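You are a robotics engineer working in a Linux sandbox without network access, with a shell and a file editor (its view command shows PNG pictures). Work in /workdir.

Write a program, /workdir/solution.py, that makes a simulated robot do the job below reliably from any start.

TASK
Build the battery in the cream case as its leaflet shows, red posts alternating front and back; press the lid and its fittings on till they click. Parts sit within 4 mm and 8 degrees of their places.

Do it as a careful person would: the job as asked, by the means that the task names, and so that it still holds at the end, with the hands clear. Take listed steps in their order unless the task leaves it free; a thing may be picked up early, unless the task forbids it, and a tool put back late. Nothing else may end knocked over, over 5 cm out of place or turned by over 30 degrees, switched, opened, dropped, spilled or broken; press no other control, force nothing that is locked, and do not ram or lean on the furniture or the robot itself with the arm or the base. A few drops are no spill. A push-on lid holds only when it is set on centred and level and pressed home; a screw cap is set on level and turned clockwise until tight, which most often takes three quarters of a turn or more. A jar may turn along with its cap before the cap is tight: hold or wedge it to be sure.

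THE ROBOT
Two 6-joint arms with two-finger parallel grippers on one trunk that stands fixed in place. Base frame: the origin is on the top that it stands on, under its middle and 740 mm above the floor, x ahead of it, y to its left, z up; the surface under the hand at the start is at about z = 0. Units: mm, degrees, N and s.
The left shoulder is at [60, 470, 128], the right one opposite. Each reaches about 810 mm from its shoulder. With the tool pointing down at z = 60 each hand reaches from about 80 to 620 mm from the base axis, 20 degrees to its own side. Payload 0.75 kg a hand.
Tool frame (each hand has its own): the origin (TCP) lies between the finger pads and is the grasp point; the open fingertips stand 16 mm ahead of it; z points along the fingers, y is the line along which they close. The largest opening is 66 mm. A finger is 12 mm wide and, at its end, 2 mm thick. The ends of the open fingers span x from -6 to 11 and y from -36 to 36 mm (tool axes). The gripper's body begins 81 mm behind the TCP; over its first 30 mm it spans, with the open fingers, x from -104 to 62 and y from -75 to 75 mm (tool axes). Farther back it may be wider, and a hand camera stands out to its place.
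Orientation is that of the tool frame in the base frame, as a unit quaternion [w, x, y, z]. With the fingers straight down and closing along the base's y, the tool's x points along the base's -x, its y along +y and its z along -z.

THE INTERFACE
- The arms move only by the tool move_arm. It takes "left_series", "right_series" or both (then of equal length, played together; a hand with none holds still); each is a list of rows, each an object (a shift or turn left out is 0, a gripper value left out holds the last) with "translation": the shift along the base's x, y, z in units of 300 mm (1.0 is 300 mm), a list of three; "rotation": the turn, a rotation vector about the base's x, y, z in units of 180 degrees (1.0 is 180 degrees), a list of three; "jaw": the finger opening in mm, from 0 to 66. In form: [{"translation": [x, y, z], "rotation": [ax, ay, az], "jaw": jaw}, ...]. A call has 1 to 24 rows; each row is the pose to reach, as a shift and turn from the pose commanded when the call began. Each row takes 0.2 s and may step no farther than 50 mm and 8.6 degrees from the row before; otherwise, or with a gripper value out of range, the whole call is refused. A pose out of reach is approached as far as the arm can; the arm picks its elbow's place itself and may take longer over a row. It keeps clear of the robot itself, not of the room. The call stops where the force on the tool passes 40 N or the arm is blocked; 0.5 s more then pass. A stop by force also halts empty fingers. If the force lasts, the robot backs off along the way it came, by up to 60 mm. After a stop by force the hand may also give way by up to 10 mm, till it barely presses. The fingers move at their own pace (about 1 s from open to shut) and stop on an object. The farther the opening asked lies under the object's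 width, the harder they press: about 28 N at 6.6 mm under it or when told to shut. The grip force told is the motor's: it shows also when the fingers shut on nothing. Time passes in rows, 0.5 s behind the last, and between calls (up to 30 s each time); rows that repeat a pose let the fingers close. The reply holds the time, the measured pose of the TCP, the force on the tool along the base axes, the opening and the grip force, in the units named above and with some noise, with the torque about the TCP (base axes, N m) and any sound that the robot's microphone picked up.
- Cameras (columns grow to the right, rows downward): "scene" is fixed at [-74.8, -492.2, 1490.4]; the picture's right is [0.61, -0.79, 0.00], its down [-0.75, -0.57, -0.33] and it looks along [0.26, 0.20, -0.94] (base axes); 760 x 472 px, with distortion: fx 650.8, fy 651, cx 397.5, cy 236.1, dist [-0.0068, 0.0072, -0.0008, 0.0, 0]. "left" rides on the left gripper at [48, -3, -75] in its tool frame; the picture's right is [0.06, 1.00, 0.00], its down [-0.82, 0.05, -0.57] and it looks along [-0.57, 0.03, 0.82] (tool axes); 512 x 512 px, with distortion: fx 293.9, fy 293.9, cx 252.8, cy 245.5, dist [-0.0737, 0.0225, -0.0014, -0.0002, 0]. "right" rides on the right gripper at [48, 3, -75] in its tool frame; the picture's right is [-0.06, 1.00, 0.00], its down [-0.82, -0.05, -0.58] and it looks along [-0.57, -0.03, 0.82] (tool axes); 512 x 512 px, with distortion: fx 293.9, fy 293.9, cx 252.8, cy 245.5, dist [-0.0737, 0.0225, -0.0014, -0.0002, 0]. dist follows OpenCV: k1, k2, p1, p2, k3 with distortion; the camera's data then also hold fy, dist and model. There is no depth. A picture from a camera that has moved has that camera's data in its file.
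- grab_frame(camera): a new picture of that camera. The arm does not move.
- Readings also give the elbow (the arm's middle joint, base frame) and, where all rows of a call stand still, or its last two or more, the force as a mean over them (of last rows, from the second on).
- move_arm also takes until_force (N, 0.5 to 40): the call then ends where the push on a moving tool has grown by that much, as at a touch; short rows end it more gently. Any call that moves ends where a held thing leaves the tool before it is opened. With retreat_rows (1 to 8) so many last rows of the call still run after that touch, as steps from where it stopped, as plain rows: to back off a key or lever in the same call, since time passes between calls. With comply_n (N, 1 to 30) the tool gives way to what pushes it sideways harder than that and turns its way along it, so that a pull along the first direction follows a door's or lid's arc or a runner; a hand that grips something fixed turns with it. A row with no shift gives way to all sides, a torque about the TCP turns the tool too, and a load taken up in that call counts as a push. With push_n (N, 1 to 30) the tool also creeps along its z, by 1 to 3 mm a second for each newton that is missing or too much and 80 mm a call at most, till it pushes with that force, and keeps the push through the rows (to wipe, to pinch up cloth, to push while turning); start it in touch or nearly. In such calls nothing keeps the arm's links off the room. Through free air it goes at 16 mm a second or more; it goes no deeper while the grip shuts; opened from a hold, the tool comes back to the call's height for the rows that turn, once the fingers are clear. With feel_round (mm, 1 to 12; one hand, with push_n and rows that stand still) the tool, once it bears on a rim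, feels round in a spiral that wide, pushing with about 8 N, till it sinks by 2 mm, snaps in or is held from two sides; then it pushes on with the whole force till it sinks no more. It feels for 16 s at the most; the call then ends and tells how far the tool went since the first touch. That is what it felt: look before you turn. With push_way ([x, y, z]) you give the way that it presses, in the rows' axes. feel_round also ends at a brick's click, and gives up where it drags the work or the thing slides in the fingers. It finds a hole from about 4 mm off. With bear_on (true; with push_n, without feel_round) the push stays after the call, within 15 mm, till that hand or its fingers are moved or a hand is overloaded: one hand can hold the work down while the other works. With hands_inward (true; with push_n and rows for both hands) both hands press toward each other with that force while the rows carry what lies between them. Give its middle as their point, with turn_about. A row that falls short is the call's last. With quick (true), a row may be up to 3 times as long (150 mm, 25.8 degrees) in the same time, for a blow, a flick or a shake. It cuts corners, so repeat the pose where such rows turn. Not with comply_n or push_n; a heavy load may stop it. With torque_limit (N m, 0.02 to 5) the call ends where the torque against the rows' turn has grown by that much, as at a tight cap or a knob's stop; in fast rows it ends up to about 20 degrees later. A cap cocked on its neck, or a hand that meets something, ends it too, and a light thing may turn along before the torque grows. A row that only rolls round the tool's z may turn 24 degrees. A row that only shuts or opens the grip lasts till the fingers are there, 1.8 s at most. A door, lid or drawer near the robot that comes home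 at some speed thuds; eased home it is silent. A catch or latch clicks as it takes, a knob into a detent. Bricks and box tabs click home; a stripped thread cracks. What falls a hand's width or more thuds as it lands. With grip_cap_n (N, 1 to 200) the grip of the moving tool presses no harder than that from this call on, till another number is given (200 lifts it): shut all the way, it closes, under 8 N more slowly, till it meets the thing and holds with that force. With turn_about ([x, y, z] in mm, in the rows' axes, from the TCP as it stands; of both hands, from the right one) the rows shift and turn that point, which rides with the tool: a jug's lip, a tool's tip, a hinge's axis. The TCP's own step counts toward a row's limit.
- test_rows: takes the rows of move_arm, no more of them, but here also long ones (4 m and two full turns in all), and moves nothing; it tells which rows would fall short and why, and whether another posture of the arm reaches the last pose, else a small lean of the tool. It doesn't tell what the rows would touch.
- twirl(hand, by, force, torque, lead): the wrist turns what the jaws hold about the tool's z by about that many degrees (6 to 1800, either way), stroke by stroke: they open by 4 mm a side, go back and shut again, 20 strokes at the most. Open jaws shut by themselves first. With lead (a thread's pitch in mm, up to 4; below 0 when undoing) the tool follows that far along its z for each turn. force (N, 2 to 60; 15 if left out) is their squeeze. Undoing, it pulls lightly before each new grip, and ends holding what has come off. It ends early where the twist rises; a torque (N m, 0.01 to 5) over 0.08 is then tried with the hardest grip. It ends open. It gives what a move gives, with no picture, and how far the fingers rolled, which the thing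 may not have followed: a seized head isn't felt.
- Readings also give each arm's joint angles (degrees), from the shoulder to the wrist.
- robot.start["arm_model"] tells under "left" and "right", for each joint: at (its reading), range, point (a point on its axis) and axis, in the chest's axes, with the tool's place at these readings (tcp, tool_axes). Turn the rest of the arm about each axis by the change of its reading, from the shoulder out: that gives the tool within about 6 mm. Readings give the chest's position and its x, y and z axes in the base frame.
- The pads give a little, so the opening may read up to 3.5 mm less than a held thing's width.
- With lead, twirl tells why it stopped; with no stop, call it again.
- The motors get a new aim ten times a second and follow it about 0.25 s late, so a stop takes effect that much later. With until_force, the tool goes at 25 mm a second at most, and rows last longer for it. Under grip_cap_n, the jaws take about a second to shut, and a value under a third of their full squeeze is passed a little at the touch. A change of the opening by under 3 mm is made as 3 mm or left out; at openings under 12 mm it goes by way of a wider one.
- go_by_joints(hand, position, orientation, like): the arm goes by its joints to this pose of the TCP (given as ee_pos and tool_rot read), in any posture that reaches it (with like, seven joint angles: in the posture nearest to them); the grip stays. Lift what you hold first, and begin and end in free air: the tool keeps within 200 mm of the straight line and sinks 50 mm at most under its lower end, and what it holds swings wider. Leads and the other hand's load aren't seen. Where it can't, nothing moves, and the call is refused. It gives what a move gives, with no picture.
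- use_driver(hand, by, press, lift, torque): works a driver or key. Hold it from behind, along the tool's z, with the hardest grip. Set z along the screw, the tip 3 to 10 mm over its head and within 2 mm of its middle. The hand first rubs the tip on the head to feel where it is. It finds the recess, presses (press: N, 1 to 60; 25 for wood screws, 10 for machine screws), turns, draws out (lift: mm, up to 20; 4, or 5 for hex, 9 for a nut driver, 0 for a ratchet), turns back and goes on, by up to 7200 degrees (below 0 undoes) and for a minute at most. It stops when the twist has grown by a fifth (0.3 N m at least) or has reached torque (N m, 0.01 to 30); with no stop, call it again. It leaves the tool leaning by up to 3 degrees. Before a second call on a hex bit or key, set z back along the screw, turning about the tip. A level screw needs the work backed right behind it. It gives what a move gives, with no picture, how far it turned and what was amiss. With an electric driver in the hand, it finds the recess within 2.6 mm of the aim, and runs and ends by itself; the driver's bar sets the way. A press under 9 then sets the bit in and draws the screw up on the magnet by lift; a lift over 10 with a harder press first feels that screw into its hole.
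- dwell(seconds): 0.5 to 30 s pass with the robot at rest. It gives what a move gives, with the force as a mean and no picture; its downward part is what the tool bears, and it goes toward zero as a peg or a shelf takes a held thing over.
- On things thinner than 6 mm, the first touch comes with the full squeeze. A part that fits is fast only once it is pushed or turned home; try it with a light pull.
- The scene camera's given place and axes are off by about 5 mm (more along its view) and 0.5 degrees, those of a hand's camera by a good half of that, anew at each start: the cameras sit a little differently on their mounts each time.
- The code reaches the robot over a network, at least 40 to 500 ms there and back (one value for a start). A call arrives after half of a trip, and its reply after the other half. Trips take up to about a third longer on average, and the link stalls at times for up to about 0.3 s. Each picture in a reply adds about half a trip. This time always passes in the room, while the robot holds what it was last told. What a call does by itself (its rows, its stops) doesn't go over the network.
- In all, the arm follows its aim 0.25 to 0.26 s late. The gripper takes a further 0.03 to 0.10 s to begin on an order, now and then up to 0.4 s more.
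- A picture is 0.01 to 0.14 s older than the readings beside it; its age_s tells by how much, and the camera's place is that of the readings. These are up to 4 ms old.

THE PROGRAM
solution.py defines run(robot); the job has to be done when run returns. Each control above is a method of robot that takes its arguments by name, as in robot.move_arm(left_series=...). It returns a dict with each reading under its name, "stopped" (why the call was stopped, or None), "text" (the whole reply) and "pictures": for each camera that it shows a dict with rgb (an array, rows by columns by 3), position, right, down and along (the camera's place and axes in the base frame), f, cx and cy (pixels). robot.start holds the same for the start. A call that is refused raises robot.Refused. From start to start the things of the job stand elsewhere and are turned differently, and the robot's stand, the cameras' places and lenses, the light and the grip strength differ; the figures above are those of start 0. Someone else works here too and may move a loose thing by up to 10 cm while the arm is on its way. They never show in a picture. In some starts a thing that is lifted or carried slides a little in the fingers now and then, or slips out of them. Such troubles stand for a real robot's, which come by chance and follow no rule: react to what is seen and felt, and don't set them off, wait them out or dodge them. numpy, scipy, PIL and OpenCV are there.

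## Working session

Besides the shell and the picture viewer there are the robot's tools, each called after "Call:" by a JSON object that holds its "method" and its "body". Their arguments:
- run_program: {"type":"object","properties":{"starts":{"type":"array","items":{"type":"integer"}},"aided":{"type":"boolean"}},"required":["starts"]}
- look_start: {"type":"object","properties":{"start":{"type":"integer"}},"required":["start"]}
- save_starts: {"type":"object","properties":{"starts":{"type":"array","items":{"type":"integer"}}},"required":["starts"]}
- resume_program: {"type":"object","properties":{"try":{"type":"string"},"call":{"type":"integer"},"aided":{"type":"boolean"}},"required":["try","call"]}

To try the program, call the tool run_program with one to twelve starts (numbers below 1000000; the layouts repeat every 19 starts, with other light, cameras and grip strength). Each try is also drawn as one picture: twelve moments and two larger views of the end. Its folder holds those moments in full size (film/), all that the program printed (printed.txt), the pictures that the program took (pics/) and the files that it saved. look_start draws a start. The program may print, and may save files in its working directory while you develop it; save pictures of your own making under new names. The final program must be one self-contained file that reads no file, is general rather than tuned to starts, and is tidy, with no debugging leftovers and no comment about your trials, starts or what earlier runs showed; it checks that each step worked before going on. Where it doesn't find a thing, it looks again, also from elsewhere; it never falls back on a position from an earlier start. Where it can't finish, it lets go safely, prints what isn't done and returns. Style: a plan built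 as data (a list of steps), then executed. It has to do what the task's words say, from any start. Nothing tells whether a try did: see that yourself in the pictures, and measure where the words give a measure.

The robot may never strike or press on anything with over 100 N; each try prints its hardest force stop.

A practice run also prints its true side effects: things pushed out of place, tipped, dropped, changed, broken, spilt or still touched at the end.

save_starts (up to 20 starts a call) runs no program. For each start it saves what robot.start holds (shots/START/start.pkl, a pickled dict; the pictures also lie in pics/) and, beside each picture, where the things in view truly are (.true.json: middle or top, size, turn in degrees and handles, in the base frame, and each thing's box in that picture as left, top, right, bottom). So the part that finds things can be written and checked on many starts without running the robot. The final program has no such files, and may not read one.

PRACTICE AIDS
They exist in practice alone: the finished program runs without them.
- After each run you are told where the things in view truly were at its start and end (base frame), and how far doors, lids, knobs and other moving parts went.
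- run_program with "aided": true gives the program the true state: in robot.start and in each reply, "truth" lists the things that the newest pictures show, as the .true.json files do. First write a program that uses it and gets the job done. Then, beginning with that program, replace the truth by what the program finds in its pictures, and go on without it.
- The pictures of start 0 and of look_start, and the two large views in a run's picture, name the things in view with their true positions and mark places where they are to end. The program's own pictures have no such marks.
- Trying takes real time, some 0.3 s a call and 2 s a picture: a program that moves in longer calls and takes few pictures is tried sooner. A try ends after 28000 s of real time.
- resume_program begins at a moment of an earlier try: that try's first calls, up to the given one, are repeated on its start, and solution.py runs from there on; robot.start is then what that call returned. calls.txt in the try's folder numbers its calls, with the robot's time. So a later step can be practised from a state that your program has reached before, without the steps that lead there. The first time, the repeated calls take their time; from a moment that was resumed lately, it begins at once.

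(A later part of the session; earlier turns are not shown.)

```bash
cd /workdir/dev/parts; cat p1*.py p3*.py
```

```text
import heapq
import itertools

import cv2
import numpy as np
from scipy.spatial.transform import Rotation


# ---------------------------------------------------------------- rigid motions

def rx(a):
    c, s = np.cos(a), np.sin(a)
    return np.array([[1, 0, 0], [0, c, -s], [0, s, c]])


def ry(a):
    c, s = np.cos(a), np.sin(a)
    return np.array([[c, 0, s], [0, 1, 0], [-s, 0, c]])


def rz(a):
    c, s = np.cos(a), np.sin(a)
    return np.array([[c, -s, 0], [s, c, 0], [0, 0, 1]])


def pose(R=None, p=(0, 0, 0)):
    T = np.eye(4)
    T[:3, 3] = p
    if R is not None:
        T[:3, :3] = R
    return T


def place(x=0, y=0, z=0, yaw=0):
    return pose(rz(np.radians(yaw)), (x, y, z))


def inv(T):
    return pose(T[:3, :3].T, -T[:3, :3].T @ T[:3, 3])


def apply(T, points):
    return np.asarray(points) @ T[:3, :3].T + T[:3, 3]


def twist(v):
    return pose(Rotation.from_rotvec(v[3:]).as_matrix(), v[:3])


def untwist(T):
    return np.r_[T[:3, 3], Rotation.from_matrix(T[:3, :3]).as_rotvec()]


def adjoint(T):
    R, (x, y, z) = T[:3, :3], T[:3, 3]
    return np.block([[R, np.array([[0, -z, y], [z, 0, -x], [-y, x, 0]]) @ R], [np.zeros((3, 3)), R]])


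def shifted(T, x=0, y=0, z=0):
    return pose(T[:3, :3], T[:3, 3] + (x, y, z))


def between(A, B, share):
    turn = Rotation.from_matrix(B[:3, :3] @ A[:3, :3].T).as_rotvec()
    return pose(Rotation.from_rotvec(turn * share).as_matrix() @ A[:3, :3],
                A[:3, 3] + share * (B[:3, 3] - A[:3, 3]))


def apart(A, B):
    """Distance (mm) and angle (degrees) between two poses."""
    v = untwist(inv(A) @ B)
    return np.linalg.norm(v[:3]), np.degrees(np.linalg.norm(v[3:]))


def yaw_of(T):
    return np.degrees(np.arctan2(T[1, 0], T[0, 0]))


def tilt_of(T):
    return np.degrees(np.arccos(np.clip(T[2, 2], -1, 1)))


def spread(mm, degrees):
    """Covariance of a pose from its deviations along and about its own axes."""
    return np.diag(np.r_[np.broadcast_to(mm, 3), np.radians(np.broadcast_to(degrees, 3))] ** 2)


def carried(covariance, T):
    """A covariance given in the frame T, as seen from outside that frame."""
    return adjoint(T) @ covariance @ adjoint(T).T


def pointing(yaw=0, lean=0):
    """Tool axes: fingers down, turned by yaw, then leaning about the line along which they close."""
    return rz(np.radians(yaw)) @ ry(-np.radians(lean)) @ np.diag([-1., 1, -1])


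# ---------------------------------------------------------------- the arms' kinematics

SHOULDER = {'left': np.array([60, 470, 128.]), 'right': np.array([60, -470, 128.])}
BONES = [(0, 0, 0), (0, 0, 0), (59.55, 0, 300), (0, 0, 300), (0, 0, 0), (0, 0, 0)]
HINGES = [rz, ry, ry, rz, ry, rz]
AXES = (2, 1, 1, 2, 1, 2)
SOFTNESS = np.radians([.25, .28, .28, .6, .6, 0])  # turn of each joint under 1 N m
HAND_LENGTH = 199.75
LOWEST = np.radians([-170, -100, 48, -100, 15, -171])
HIGHEST = np.radians([170, 67, 170, 100, 123, 171])


def forward(hand, q):
    upper = rz(q[0]) @ ry(q[1])
    fore = upper @ ry(q[2])
    R = fore @ rz(q[3]) @ ry(q[4]) @ rz(q[5])
    return pose(R, SHOULDER[hand] + upper @ BONES[2] + fore @ BONES[3] + R[:, 2] * HAND_LENGTH)


def backward(hand, T):
    """Joint angles, elbow up, for a tool pose; beyond reach, those of the stretched arm."""
    wrist = T[:3, 3] - HAND_LENGTH * T[:3, 2] - SHOULDER[hand]
    a, b, crank = np.hypot(BONES[2][0], BONES[2][2]), BONES[3][2], np.arctan2(BONES[2][0], BONES[2][2])
    bend = np.arccos(np.clip((wrist @ wrist - a * a - b * b) / (2 * a * b), -1, 1))
    q0 = np.arctan2(wrist[1], wrist[0])
    q1 = np.arctan2(np.hypot(*wrist[:2]), wrist[2]) - np.arctan2(b * np.sin(bend), a + b * np.cos(bend)) - crank
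    M = (rz(q0) @ ry(q1 + bend + crank)).T @ T[:3, :3]
    return np.array([q0, q1, bend + crank, np.arctan2(M[1, 2], M[0, 2]),
                     np.arccos(np.clip(M[2, 2], -1, 1)), np.arctan2(M[2, 1], -M[2, 0])])


def read_pose(reply, hand):
    w, x, y, z = reply[hand + '_tool_rot']
    return pose(Rotation.from_quat([x, y, z, w]).as_matrix(), reply[hand + '_ee_pos'])


def camera_pose(picture):
    u, _, vt = np.linalg.svd(np.array([picture['right'], picture['down'], picture['along']], float).T)
    return pose(u @ vt, picture['position'])


class Calibration:
    """Where tool and camera truly are: a small rigid error before each joint and in the camera's mount."""

    def __init__(self, hand, start):
        self.hand = hand
        self.mount = inv(read_pose(start, hand)) @ camera_pose(start['pictures'][hand])
        self.forget()

    def forget(self):
        prior = np.tile([.3, .3, .3, .1, .1, .1], (7, 1))
        prior[0, :5] = 3, 3, 1.5, .3, .3
        prior[1, 3] = .3
        prior[range(6), (5, 4, 4, 5, 4, 5)] = 1.2, .7, .7, 3, 2, 3
        prior[6] = 3, 3, 4, .3, .3, .3
        prior[:, 3:] = np.radians(prior[:, 3:])
        self.covariance = np.diag(prior.ravel() ** 2)
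        self.adopt(np.zeros(42))

    def adopt(self, errors):
        self.errors = errors
        self.steps = [pose(p=BONES[j]) @ twist(errors[6 * j:6 * j + 6]) for j in range(6)]
        self.eye = self.mount @ twist(errors[36:])

    def chain(self, q):
        T, frames = pose(p=SHOULDER[self.hand]), []
        for step, hinge, angle in zip(self.steps, HINGES, q):
            frames.append(T @ step)
            T = frames[-1] @ pose(hinge(angle))
        tool = T @ pose(p=(0, 0, HAND_LENGTH))
        return tool, frames + [tool @ self.eye]

    def tool(self, q):
        return self.chain(q)[0]

    def joints(self, T):
        """The joint readings at which the tool truly is at T."""
        q = backward(self.hand, T)
        for _ in range(4):
            q = backward(self.hand, T @ inv(self.tool(q)) @ forward(self.hand, q))
        return q

    def sensitivity(self, q, T):
        """How the seen pose of a thing at T changes with the errors."""
        return np.hstack([adjoint(inv(T) @ frame) for frame in self.chain(q)[1]])

    def solve(self, prior, sightings, guess, doubt):
        """Fits the errors and one thing's pose to its sightings: joints, pose in the camera, covariance."""
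        errors, covariance = prior
        firm = np.linalg.inv(np.block([[covariance, np.zeros((42, 6))], [np.zeros((6, 42)), doubt]]))
        T = guess
        for round_ in range(8):
            H, b = firm.copy(), -firm @ np.r_[self.errors - errors, untwist(inv(guess) @ T)]
            misfits = []
            for q, seen, covariance in sightings:
                e = untwist(inv(T) @ self.tool(q) @ self.eye @ seen)
                J = np.c_[self.sensitivity(q, T), -np.eye(6)]
                weight = np.linalg.inv(covariance)
                misfits.append(e @ weight @ e)
                weight = weight / (1 + misfits[-1] / (12 * 8 ** max(0, 4 - round_)))
                H += J.T @ weight @ J
                b -= J.T @ weight @ e
            step = np.linalg.solve(H, b)
            self.adopt(self.errors + step[:42])
            T = T @ twist(step[42:])
        self.covariance = np.linalg.inv(H)[:42, :42]
        return T, np.array(misfits)


# ---------------------------------------------------------------- moving an arm

class Trouble(Exception):
    """A step did not go as meant."""


class Arm:
    """One arm, moved between true poses. Its aim leads the joints by their sag and their friction."""

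    def __init__(self, robot, hand):
        self.robot, self.hand = robot, hand
        self.model = Calibration(hand, robot.start)
        self.trim = np.zeros(6)
        self.load = 0.
        self.wall = -565
        self.clicked = False
        self.note(robot.start)
        self.aim, self.adrift = self.q, True

    def note(self, reply):
        self.reply = reply
        self.q = backward(self.hand, read_pose(reply, self.hand))
        self.width = reply[self.hand + '_width']
        self.listen(reply)

    def listen(self, reply):
        self.clicked |= any(sound in str(reply.get('heard')) for sound in ('snap', 'click'))

    @property
    def tool(self):
        return self.model.tool(self.q)

    def elbow_room(self, q):
        """How far the upper arm's corner, which swings out behind the shoulder, keeps from the wall at the right."""
        return SHOULDER[self.hand][1] + 300 * np.sin(q[1]) * np.sin(q[0]) - 45 - self.wall

    def anchor(self, T):
        """Goes to a pose by the robot's own planner, after which the commanded pose is known."""
        turn = Rotation.from_matrix(T[:3, :3]).as_quat()[[3, 0, 1, 2]]
        self.note(self.robot.go_by_joints(hand=self.hand, position=T[:3, 3].tolist(), orientation=turn.tolist()))
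        self.aim, self.adrift = backward(self.hand, T), False

    def play(self, q):
        """Middle and half width of the band in which each joint comes to rest beside its aim."""
        fore = abs(np.sin(q[1] + q[2]))
        shoulder = .1 + (.58 + .34 * self.load) * abs(np.sin(q[1] + .2) + fore)
        elbow = .1 + (.36 + .4 * self.load) * fore
        return (np.radians([0, shoulder, elbow, 0, 0, 0]) + self.trim,
                np.radians([.14, .12 + .55 * shoulder, .15 + .42 * elbow, .17, .22, .25]))

    def rows(self, aims):
        origin = forward(self.hand, self.aim)
        return [{'translation': ((T[:3, 3] - origin[:3, 3]) / 300).tolist(),
                 'rotation': (Rotation.from_matrix(T[:3, :3] @ origin[:3, :3].T).as_rotvec() / np.pi).tolist()}
                for T in (forward(self.hand, aim) for aim in aims)]

    def send(self, aims, jaw=None, **options):
        """One call. False where it was stopped or fell short; after that, or a push, the aim is only a guess."""
        rows = self.rows(aims)
        if jaw is not None:
            rows = [dict(row, jaw=float(np.clip(jaw, 0, 66))) for row in rows]
        self.note(self.robot.move_arm(**{self.hand + '_series': rows}, **options))
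        done = not self.reply['stopped'] and 'out of reach' not in self.reply['text']
        self.aim = aims[-1]
        if options or not done:
            self.aim, self.adrift = self.q - (0 if 'measured one' in self.reply['text'] else self.play(self.q)[0]), True
        return done

    def allows(self, path):
        """Whether the robot would follow these joint angles without meeting itself."""
        picks = np.unique(np.linspace(0, len(path) - 1, 24).round().astype(int))
        try:
            reply = self.robot.test_rows(**{self.hand + '_series': self.rows([path[i] for i in picks])})
        except self.robot.Refused:
            return True
        return 'would fall short' not in reply['text']

    def split(self, a, b, mm=36, degrees=7.):
        """Even steps from one set of joint angles to another, none too long for a row."""
        count = 1
        while True:
            path = [a + (b - a) * i / count for i in range(count + 1)]
            poses = [forward(self.hand, q) for q in path]
            worst = np.max([np.divide(apart(A, B), (mm, degrees)) for A, B in zip(poses, poses[1:])])
            pace = np.clip((np.degrees(min(a[2], b[2])) - 30) / 4, 2.5, 12)
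            worst = max(worst, (np.degrees(abs(b - a)) / (12, 12, pace, 12, 12, 12)).max() / count)
            if worst <= 1:
                return path[1:]
            count = int(count * worst) + 1

    def straight(self, A, B, step=30):
        distance, angle = apart(A, B)
        count = int(max(distance / step, angle / 6)) + 1
        return [self.model.joints(between(A, B, (i + 1) / count)) for i in range(count)]

    def follow(self, path, jaw=None, free=True, **options):
        """Runs through a list of joint angles. In free air it learns how far the joints now sag."""
        start = last = self.q
        way, aims = np.zeros(6), [self.aim]
        for q in path:
            moves = abs(q - last) > np.radians(.15)
            way, last = np.where(moves, np.sign(q - last), way), np.where(moves, q, last)
            sag, band = self.play(q)
            aims += self.split(aims[-1], q - sag + way * band, 48, 8.3)
        for first in range(1, len(aims), 21):
            if not self.send(aims[first:first + 21], jaw, **options):
                return False
        if free:
            self.learn(way * ((self.q - start) * way > np.radians(.8)))
        return True

    def learn(self, way):
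        if self.adrift:
            return
        sag, band = self.play(self.q)
        lag = self.q - self.aim - sag
        self.trim = self.trim + np.where(way != 0, .5 * (lag + way * band), lag - lag.clip(-band, band))

    def line(self, T, step=30, **options):
        return self.follow(self.straight(self.tool, T, step), **options)

    def reaching(self, point, goal):
        """The turn of the first three joints that brings a point riding with the tool to a goal."""
        turn = np.zeros(6)
        for _ in range(2):
            tool, frames = self.model.chain(self.q + turn)
            at = apply(tool, point)
            J = np.stack([np.cross(F[:3, k], at - F[:3, 3]) for F, k in zip(frames, AXES[:3])], 1)
            turn[:3] += np.linalg.solve(J, goal - at)
        return turn

    def radius(self, point):
        return np.hypot(*(apply(self.tool, point) - SHOULDER[self.hand])[:2])

    def nudge(self, turn, free=True):
        """Turns some joints a little, their play taken up first; the others are left without strain.
        The elbow jerks from rest, so it draws back upward and takes a run."""
        start = self.q
        sag, band = self.play(start)
        way = np.sign(turn)
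        way[2] = abs(way[2])
        pull = self.aim + sag - start
        pull = np.where(way == 0, pull.clip(-.5 * band, .5 * band), way * np.maximum(pull * way, .9 * band))
        pull[2] = band[2] if way[2] else pull[2]
        aim = start - sag + pull + turn
        run = [aim - np.radians([0, 0, back, 0, 0, 0]) for back in (2, 2, 1, .3) if way[2]]
        done = self.send(self.split(self.aim, (run or [aim])[0], 20) + run[1:] + [aim] * bool(run))
        if free and done:
            self.learn(way * (np.arange(6) == 2))
        return done

    def correct(self, T, point, above=0., within=.45, turned=.5):
        """One correction toward a pose, judged at a point that rides with the tool. With above, the point is to
        stay that much higher, where the shoulder alone can lower it. True where none was needed."""
        error = untwist(T @ inv(self.tool))[3:]
        if np.linalg.norm(apply(T, point) - apply(self.tool, point)) > 30 + above or apart(T, self.tool)[1] > 15:
            raise Trouble('the %s hand is far from where it should be' % self.hand)
        turn = self.reaching(point, apply(T, point))
        radius = self.radius(point)
        askew = np.degrees(np.linalg.norm((error - rz(self.q[0]) @ (0, turn[1] + turn[2], turn[0]))[:2])) > 2.5 * turned
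        if askew:
            turn = self.model.joints(T) - self.q
        else:
            turn[5] = (error[2] - turn[0]) / self.tool[2, 2]
        turn[1] -= above / radius
        turn[abs(turn) < (within / radius, (within + .4 * above) / radius, within / 300, .004, .004, np.radians(turned))] = 0
        if turn.any():
            self.nudge(turn)
        return not turn.any()

    def settle(self, T, point=(0, 0, 0), within=.8, turned=1., rounds=5):
        return any(self.correct(T, point, 0, within, turned) for _ in range(rounds))

    def press(self, point):
        """Pushes straight down ever harder, each joint by its share so that the tool does not tilt, till
        something clicks; then eases off."""
        aim, felt = self.q - self.play(self.q)[0], 0
        for force in (12, 19, 25, 30, 33, 35):
            tool, frames = self.model.chain(self.q)
            levers = np.array([np.cross(F[:3, k], apply(tool, point) - F[:3, 3])[2] for F, k in zip(frames, AXES)]) / 1000
            aim = aim - SOFTNESS * levers * np.clip(force - felt, 0, 12)
            done = self.send(self.split(self.aim, aim, 8) + [aim])
            felt = self.reply[self.hand + '_wrist_force'][2]
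            note('   press', force, self.reply[self.hand + '_wrist_force'], tw(inv(tool) @ self.tool), self.clicked)
            if self.clicked or not done:
                break
        self.send(self.split(self.aim, self.q - self.play(self.q)[0]))

    def jaws(self, width):
        self.send([self.aim] * 2, width)
        return self.width

    def look(self, margin=4):
        """A new picture of this arm's camera, with the fingers masked."""
        reply = self.robot.grab_frame(camera=self.hand)
        picture = reply['pictures'][self.hand]
        self.listen(reply)
        self.q = backward(self.hand, camera_pose(picture) @ inv(self.model.mount))
        view = View(picture, self.tool @ self.model.eye)
        view.mask_fingers(self.model.eye, self.width, margin)
        view.q, view.hand = self.q, self.hand
        return view
```

```bash
cd /workdir/dev/parts; cat p2*.py p4*.py
```

```text
# ---------------------------------------------------------------- shapes, as solids and as edges to be seen

ANY = np.zeros(3)
BRIGHT = np.array([.577, .577, .577])
RED = np.array([.816, -.408, -.408])
GREEN = np.array([-.408, .816, -.408])
BLUE = np.array([-.707, 0, .707])
YELLOW = np.array([.408, .408, -.816])


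class Shape:
    """Boxes and upright cylinders, with edge points: place, tangent, outward, colour inside less outside."""

    def __init__(self, tint=ANY):
        self.tint = tint
        self.boxes, self.cylinders, self.flanks, self.edges = [], [], [], []

    def edge(self, points, tangent, outward, hue):
        self.edges.append(np.hstack(np.broadcast_arrays(points, tangent, outward, hue)))

    def line(self, a, b, outward, gap, hue=ANY):
        a, b = np.array(a, float), np.array(b, float)
        length = np.linalg.norm(b - a)
        share = np.linspace(0, 1, max(int(length / gap), 2) + 2)[1:-1, None]
        self.edge(a + share * (b - a), (b - a) / length, outward, hue)

    def frame(self, x0, x1, y0, y1, z, gap, hue=ANY):
        for x, y, side in ((x0, y0, -1), (x1, y1, 1)):
            self.line((x0, y, z), (x1, y, z), (0, side, 0), gap, hue)
            self.line((x, y0, z), (x, y1, z), (side, 0, 0), gap, hue)

    def ring(self, x, y, z, r, count, hue=ANY):
        a = (np.arange(count) + .5) * 2 * np.pi / count
        outward = np.c_[np.cos(a), np.sin(a), 0 * a]
        self.edge(outward * r + (x, y, z), np.c_[-np.sin(a), np.cos(a), 0 * a], outward, hue)

    def box(self, x0, x1, y0, y1, z0, z1, gap=None, top=ANY, foot=True):
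        self.boxes.append(((x0, y0, z0), (x1, y1, z1)))
        if gap:
            self.frame(x0, x1, y0, y1, z1, gap, top)
            if foot:
                self.frame(x0, x1, y0, y1, z0, gap)
            for x in (x0, x1):
                for y in (y0, y1):
                    self.line((x, y, z0), (x, y, z1), (x - (x0 + x1) / 2, y - (y0 + y1) / 2, 0), gap)

    def cylinder(self, x, y, r, z0, z1, count=0, top=True, foot=False):
        self.cylinders.append((x, y, r, z0, z1))
        if count:
            self.flanks.append((x, y, r, z0, z1, max(2, int(count * (z1 - z0) / (7 * r)))))
            for z, shown in ((z0, foot), (z1, top)):
                if shown:
                    self.ring(x, y, z, r, count)

    def distance(self, points):
        """How far each point lies outside the solids; below 0 within."""
        gaps = []
        if self.boxes:
            B = np.array(self.boxes, float)
            gaps.append(np.maximum(B[:, 0] - points[:, None], points[:, None] - B[:, 1]))
        if self.cylinders:
            C, z = np.array(self.cylinders, float), points[:, 2:]
            side = np.linalg.norm(points[:, None, :2] - C[:, :2], axis=2) - C[:, 2]
            gaps.append(np.stack([side, np.maximum(C[:, 3] - z, z - C[:, 4]), side * 0 - 1e3], 2))
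        gaps = np.concatenate(gaps, 1)
        return (np.linalg.norm(gaps.clip(0), axis=2) + gaps.max(2).clip(None, 0)).min(1)

    def edge_points(self, eye):
        rows = list(self.edges)
        for x, y, r, z0, z1, count in self.flanks:
            distance = np.hypot(eye[0] - x, eye[1] - y)
            if distance > 1.5 * r:
                for a in np.arctan2(eye[1] - y, eye[0] - x) + np.arccos(r / distance) * np.array([-1, 1]):
                    row = np.tile([x + r * np.cos(a), y + r * np.sin(a), 0, 0, 0, 1, np.cos(a), np.sin(a), 0, 0, 0, 0], (count, 1))
                    row[:, 2] = np.linspace(z0, z1, count + 2)[1:-1]
                    rows.append(row)
        return np.vstack(rows)

    def hides(self, eye, points, grow=-.2, reach=1.):
        """Whether a solid lies on the ray from the eye to each point (farther, with a reach over 1)."""
        D = points - eye
        D = np.where(abs(D) < 1e-9, 1e-9, D)
        hidden = np.zeros(len(points), bool)
        if self.boxes:
            B = np.array(self.boxes, float)
            a, b = (B[:, 0] - grow - eye) / D[:, None], (B[:, 1] + grow - eye) / D[:, None]
            enter, leave = np.minimum(a, b).max(2), np.maximum(a, b).min(2)
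            hidden |= ((enter < leave) & (enter < reach) & (leave > 0)).any(1)
        if self.cylinders:
            C = np.array(self.cylinders, float)
            e = eye[:2] - C[:, :2]
            A, B = (D[:, :2] ** 2).sum(1)[:, None], D[:, :2] @ e.T
            square = B * B - A * ((e * e).sum(1) - (C[:, 2] + grow) ** 2)
            root = np.sqrt(np.maximum(square, 0))
            a, b = (C[:, 3] - grow - eye[2]) / D[:, 2:], (C[:, 4] + grow - eye[2]) / D[:, 2:]
            enter = np.maximum((-B - root) / A, np.minimum(a, b))
            leave = np.minimum((root - B) / A, np.maximum(a, b))
            hidden |= ((square > 0) & (enter < leave) & (enter < reach) & (leave > 0)).any(1)
        return hidden


# A finger in sections along the tool's z: z, x from, x to, and its inner and outer y beyond half the opening.
FINGER = [(16, -3, 8.5, 0, 2), (0, -9, 14, 1.5, 11), (-20, -17, 20, 3.5, 19), (-45, -26, 30, 6, 26), (-62, -26, 30, 7, 26)]


class View:
    """A picture with its lens and the camera's true pose."""

    def __init__(self, picture, T):
        self.T, self.q, self.hand, self.labels = T, None, None, None
        self.rgb = picture['rgb']
        self.size = np.array(self.rgb.shape[1::-1])
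        self.focal = np.array([picture['f'], picture.get('fy', picture['f'])])
        self.centre = np.array([picture['cx'], picture['cy']])
        self.lens = np.array(picture['dist'], float)
        self.masked = np.zeros(self.rgb.shape[:2], np.uint8)

    def project(self, points):
        """Pixels of points given in the camera's frame."""
        z = np.maximum(points[..., 2], 1.)
        x, y = points[..., 0] / z, points[..., 1] / z
        r = np.minimum(x * x + y * y, 4)
        k1, k2, p1, p2, k3 = self.lens
        gain = 1 + r * (k1 + r * (k2 + r * k3))
        return self.centre + self.focal * np.stack([x * gain + 2 * p1 * x * y + p2 * (r + 2 * x * x),
                                                    y * gain + p1 * (r + 2 * y * y) + 2 * p2 * x * y], -1)

    def pixels(self, points):
        return self.project(apply(inv(self.T), points))

    def rays(self, pixels):
        K = np.array([[self.focal[0], 0, self.centre[0]], [0, self.focal[1], self.centre[1]], [0, 0, 1]])
        flat = cv2.undistortPoints(np.array(pixels, float).reshape(-1, 1, 2), K, self.lens).reshape(-1, 2)
        return np.c_[flat, np.ones(len(flat))] @ self.T[:3, :3].T

    def on_level(self, pixels, z):
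        rays = self.rays(pixels)
        return self.T[:3, 3] + rays * (z - self.T[2, 3]) / np.minimum(rays[:, 2:], -.05)

    def shows(self, pixels):
        u, v = np.moveaxis(np.clip(np.round(pixels), 0, self.size - 1).astype(int), -1, 0)
        return (pixels > 3).all(-1) & (pixels < self.size - 4).all(-1) & (self.masked[v, u] == 0)

    def mask_fingers(self, eye, width, margin):
        for side in (-1, 1):
            for pair in zip(FINGER, FINGER[1:]):
                corners = [(x, side * (width / 2 + y), z) for z, x0, x1, y0, y1 in pair for x in (x0, x1) for y in (y0, y1)]
                corners = apply(inv(eye), corners)
                pixels = self.project(corners) if corners[:, 2].min() > 25 else self.centre + .9 * self.focal * corners[:, :2] / np.maximum(corners[:, 2:], 3)
                cv2.fillConvexPoly(self.masked, cv2.convexHull(np.round(pixels).astype(np.int32)), 1)
        self.masked = cv2.dilate(self.masked, cv2.getStructuringElement(cv2.MORPH_ELLIPSE, (2 * margin + 1,) * 2))


def sample(image, pixels):
    grid = pixels.reshape(len(pixels), -1, 2).astype(np.float32)
    found = cv2.remap(image, grid[..., 0], grid[..., 1], cv2.INTER_LINEAR, borderMode=cv2.BORDER_REPLICATE)
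    return found.reshape(pixels.shape[:-1] + image.shape[2:]).astype(np.float32)


# ---------------------------------------------------------------- fitting a shape to pictures

def outline(view, shape, T, others=()):
    """The edge points that the view should show: places, pixels, outward normals and colour steps."""
    seen = inv(view.T) @ T
    eye = inv(seen)[:3, 3]
    rows = shape.edge_points(eye)
    points = apply(seen, rows[:, :3])
    rows = rows[(points[:, 2] > 20) & view.shows(view.project(points))]
    rows = rows[~shape.hides(eye, rows[:, :3])]
    for other, where in others:
        relative = inv(where) @ T
        rows = rows[~other.hides(apply(relative, eye), apply(relative, rows[:, :3]), grow=.7)]
    ray = rows[:, :3] - eye
    across = np.cross(ray / np.linalg.norm(ray, axis=1, keepdims=True), rows[:, 3:6])
    length = np.linalg.norm(across, axis=1)
    rows, across = rows[length > .2], (across / (length[:, None] + 1e-9))[length > .2]
    places, hues = rows[:, :3], rows[:, 9:]
    across *= np.where((across * rows[:, 6:9]).sum(1) < 0, -1, 1)[:, None]
    before, behind = (shape.hides(eye, places + step * across, grow=0, reach=9.) for step in (.4, -.4))
    rim = (before != behind) & ~hues.any(1)
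    hues = np.where(rim[:, None], shape.tint, hues)
    across[rim & before] *= -1
    pixels = view.project(apply(seen, places))
    along = view.project(apply(seen, places + .1 * rows[:, 3:6])) - pixels
    normals = np.c_[along[:, 1], -along[:, 0]] / (np.linalg.norm(along, axis=1, keepdims=True) + 1e-12)
    normals *= np.sign(((view.project(apply(seen, places + .1 * across)) - pixels) * normals).sum(1))[:, None]
    return places, pixels, normals, hues


def nearest_steps(view, pixels, normals, hues, width):
    """For each edge point, how far along its normal the picture has a fitting step, and how clear that is."""
    offsets = np.arange(-int(2 * width) - 2, int(2 * width) + 2.1, .5)
    grid = pixels[:, None] + offsets[:, None] * normals[:, None]
    along = np.c_[-normals[:, 1], normals[:, 0]][:, None]
    colours = cv2.GaussianBlur(sum(sample(view.rgb, grid + k * along) for k in (-1, 0, 1)) / 3, (7, 1), 1.2)
    steps = (colours[:, :-4] - colours[:, 4:]) / 2
    strength = np.where(hues.any(1)[:, None], (steps * hues[:, None]).sum(2), np.linalg.norm(steps, axis=2))
    a, b, c = strength[:, :-2], strength[:, 1:-1], strength[:, 2:]
    contrast = np.maximum(b, 0) / (colours[:, 3:-3].mean(2) + 30)
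    merit = ((b >= a) & (b > c) & (contrast > .012)) * contrast / (contrast + .05) * np.exp(-.5 * (offsets[3:-3] / width) ** 2)
    best = np.arange(len(merit)), merit.argmax(1)
    a, b, c, contrast = a[best], b[best], c[best], contrast[best]
    return (offsets[3:-3][best[1]] + .25 * (a - c) / np.minimum(a - 2 * b + c, -1e-6),
            (merit[best] > 0) * contrast / (contrast + .03))


class Fit:
    def __init__(self, T, covariance, score, count):
        self.T, self.covariance, self.score, self.count = T, covariance, score, count
        self.evidence = (score - .35) * count


def refine(views, shape, guess, doubt, others=(), start=None, widths=(3, 2, 1.5, 1, 1)):
    """Draws the shape onto the edges of the pictures. The score is the share of its edges that were found."""
    T, firm = guess if start is None else start, np.linalg.inv(doubt)
    for width in widths:
        found = []
        for view in views:
            places, pixels, normals, hues = outline(view, shape, T, others)
            if len(places):
                seen = inv(view.T) @ T
                slope = np.stack([((view.project(apply(seen, places + .01 * axis)) - pixels) * normals).sum(1) / .01
                                  for axis in np.eye(3)], 1)
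                found.append(np.column_stack([slope, np.cross(places, slope), *nearest_steps(view, pixels, normals, hues, width)]))
        if sum(map(len, found)) < 8:
            return Fit(guess, doubt, 0, 0)
        found = np.vstack(found)
        J, offset, clear = found[:, :6], found[:, 6], found[:, 7]
        step, pull = np.zeros(6), firm @ untwist(inv(guess) @ T)
        for _ in range(3):
            weight = clear / (1 + ((offset - J @ step) / (.6 * width)) ** 2) ** 2
            H = J.T @ (weight[:, None] * J) + firm
            step = np.linalg.solve(H, J.T @ (weight * offset) - pull)
        T = T @ twist(step)
    return Fit(T, np.linalg.inv(H), (clear * (abs(offset - J @ step) < 1)).mean(), len(found))


def search(views, shape, guess, doubt, others=(), tries=1200, seed=0):
    """Tries many poses around a guess, coarse to fine, and gives the one whose edges lie best."""
    rng, edges = np.random.default_rng(seed), []
    for view in views:
        places, _, normals, hues = outline(view, shape, guess, others)
        chosen = rng.permutation(len(places))[:int(140 / len(views) ** .6)]
        if len(chosen) >= 8:
            edges.append((view, places[chosen], normals[chosen].astype(np.float32), hues[chosen].astype(np.float32)))
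    root, middle, scatter, best = np.linalg.cholesky(doubt), np.zeros(6), np.eye(6), np.zeros((1, 6))
    for blur in (3, 2, 1.5, 1) if edges else ():
        draws = middle + rng.standard_normal((tries, 6)) @ scatter.T
        draws[0] = middle
        moves, steps = draws @ root.T, []
        turns = Rotation.from_rotvec(moves[:, 3:]).as_matrix().transpose(0, 2, 1)
        for view, places, normals, hues in edges:
            image = cv2.GaussianBlur(view.rgb.astype(np.float32), (0, 0), blur)
            scale = blur / 8 / (image @ np.full((3, 1), 1 / 3, np.float32) + 30)
            pixels = view.project(apply(inv(view.T) @ guess, places @ turns + moves[:, None, :3]).astype(np.float32))
            du, dv = (sample(cv2.Sobel(image, -1, *order) * scale, pixels) for order in ((1, 0), (0, 1)))
            inward = -du * normals[:, :1] - dv * normals[:, 1:]
            askew = np.linalg.norm(dv * normals[:, :1] - du * normals[:, 1:], axis=2)
            steps.append(np.where(hues.any(1), (inward * hues).sum(2) - .3 * askew, np.linalg.norm(inward, axis=2) - askew).clip(0))
        steps = np.hstack(steps)
        best = draws[np.argsort(.004 * (draws ** 2).sum(1) - (steps / (steps + .06)).mean(1))[:15]]
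        middle = best[:3].mean(0)
        scatter = np.linalg.cholesky(.04 * (best - middle).T @ (best - middle) + .03 * scatter @ scatter.T + 1e-6 * np.eye(6))
    return guess @ twist(root @ best[0])


def locate(views, shape, guess, doubt, others=(), good=.6, searches=2, widths=(3, 2, 1.5, 1, 1)):
    """Refines a guess and, while that fits badly, searches around it."""
    best = refine(views, shape, guess, doubt, others, widths=widths)
    for seed in range(searches):
        if best.score >= good:
            break
        start = search(views[-4:], shape, guess, doubt, others, seed=seed)
        best = max(best, refine(views, shape, guess, doubt, others, start), key=lambda fit: fit.score)
    return best


# ---------------------------------------------------------------- the battery's parts
# Each frame has its origin under the part's middle. The case's x runs from + to -; its label faces -y.

CELL_X = (np.arange(6) - 2.5) * 28
POST_Y = 22


def case_shape():
    shape = Shape()
    shape.box(-85.3, 85.3, -40.8, 40.8, 0, 92)
    shape.frame(-85.3, 85.3, -40.8, 40.8, 92, 4, BRIGHT)
    shape.frame(-85.3, 85.3, -40.8, 40.8, 0, 8)
    for x in (-85.3, 85.3):
        for y in (-40.8, 40.8):
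            shape.line((x, y, 0), (x, y, 92), (x, y, 0), 8)
    for x in CELL_X:
        shape.frame(x - 12.55, x + 12.55, -38.1, 38.1, 92, 4.5, -BRIGHT)
    return shape


def pack_shape():
    """The red post is at -y."""
    shape = Shape()
    shape.box(-11.5, 11.5, -36, 36, 0, 70)
    shape.box(-10.1, 10.1, -37, 37, 0, 73)
    shape.frame(-11.5, 11.5, -36, 36, 0, 3.5)
    for side in (-1, 1):
        for x in (-11.5, 11.5):
            shape.line((x, 36 * side, 0), (x, 36 * side, 70), (x, 36 * side, 0), 6)
        y = side * POST_Y
        shape.box(-11, 11, y - 6, y + 6, 70, 78)
        shape.box(-11.5, 11.5, y - 7, y + 7, 77.8, 82.8)
        shape.frame(-11.5, 11.5, y - 7, y + 7, 82.8, 2.7)
        if side < 0:
            shape.frame(-11.5, 11.5, y - 7, y + 7, 77.8, 2.7, RED)
        shape.cylinder(0, y, 6.8, 82.8, 87.8)
        shape.ring(0, y, 87.8, 6.8, 14)
        shape.cylinder(0, y, 4, 87.8, 102.5, 14)
    return shape


def link_shape():
    shape = Shape()
    shape.box(-23, 23, -8.5, 8.5, 0, 10, 2.5)
    for x in (-14, 14):
        shape.ring(x, 0, 10, 5, 22, -BRIGHT)
    return shape


def pillar_shape():
    shape = Shape()
    shape.cylinder(0, 0, 7.7, 0, 19, 24, top=False, foot=True)
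    shape.cylinder(0, 0, 7.4, 19, 38, 24)
    shape.cylinder(0, 0, 5.7, 38, 40)
    shape.ring(0, 0, 40, 5.7, 14)
    return shape


def lid_shape():
    """The red ring is at -x; both rings are at -y."""
    shape = Shape(BLUE)
    shape.box(-89, 89, -44.5, 44.5, 0, 26.9, 5)
    shape.box(-84, 84, -4, 22, 26.9, 39, 5, foot=False)
    shape.cylinder(14, -26, 9, 26.9, 37, 18)
    shape.ring(14, -26, 37, 5.5, 16, -BRIGHT)
    for x in CELL_X:
        shape.ring(x, 9, 39, 5.8, 16, -BRIGHT)
    shape.ring(-70, -POST_Y, 27.2, 13.4, 24, RED)
    shape.ring(-70, -POST_Y, 27.2, 9.6, 20, -RED)
    shape.ring(70, -POST_Y, 27.2, 13.4, 24, -BLUE)
    return shape


def eye_shape():
    shape = Shape(GREEN)
    shape.cylinder(0, 0, 4.7, 0, 8, 14, top=False, foot=True)
    shape.cylinder(0, 0, 8.3, 8, 17, 30, foot=True)
    return shape


def strip_shape():
    shape = Shape(YELLOW)
    shape.box(-39, 39, -9, 9, 8, 20, 2.5)
    for x in (-28, 0, 28):
        shape.cylinder(x, 0, 5, 0, 8)
    return shape


def cap_shape(tint):
    shape = Shape(tint)
    shape.cylinder(0, 0, 12, 0, 23, 36, foot=True)
    return shape
```

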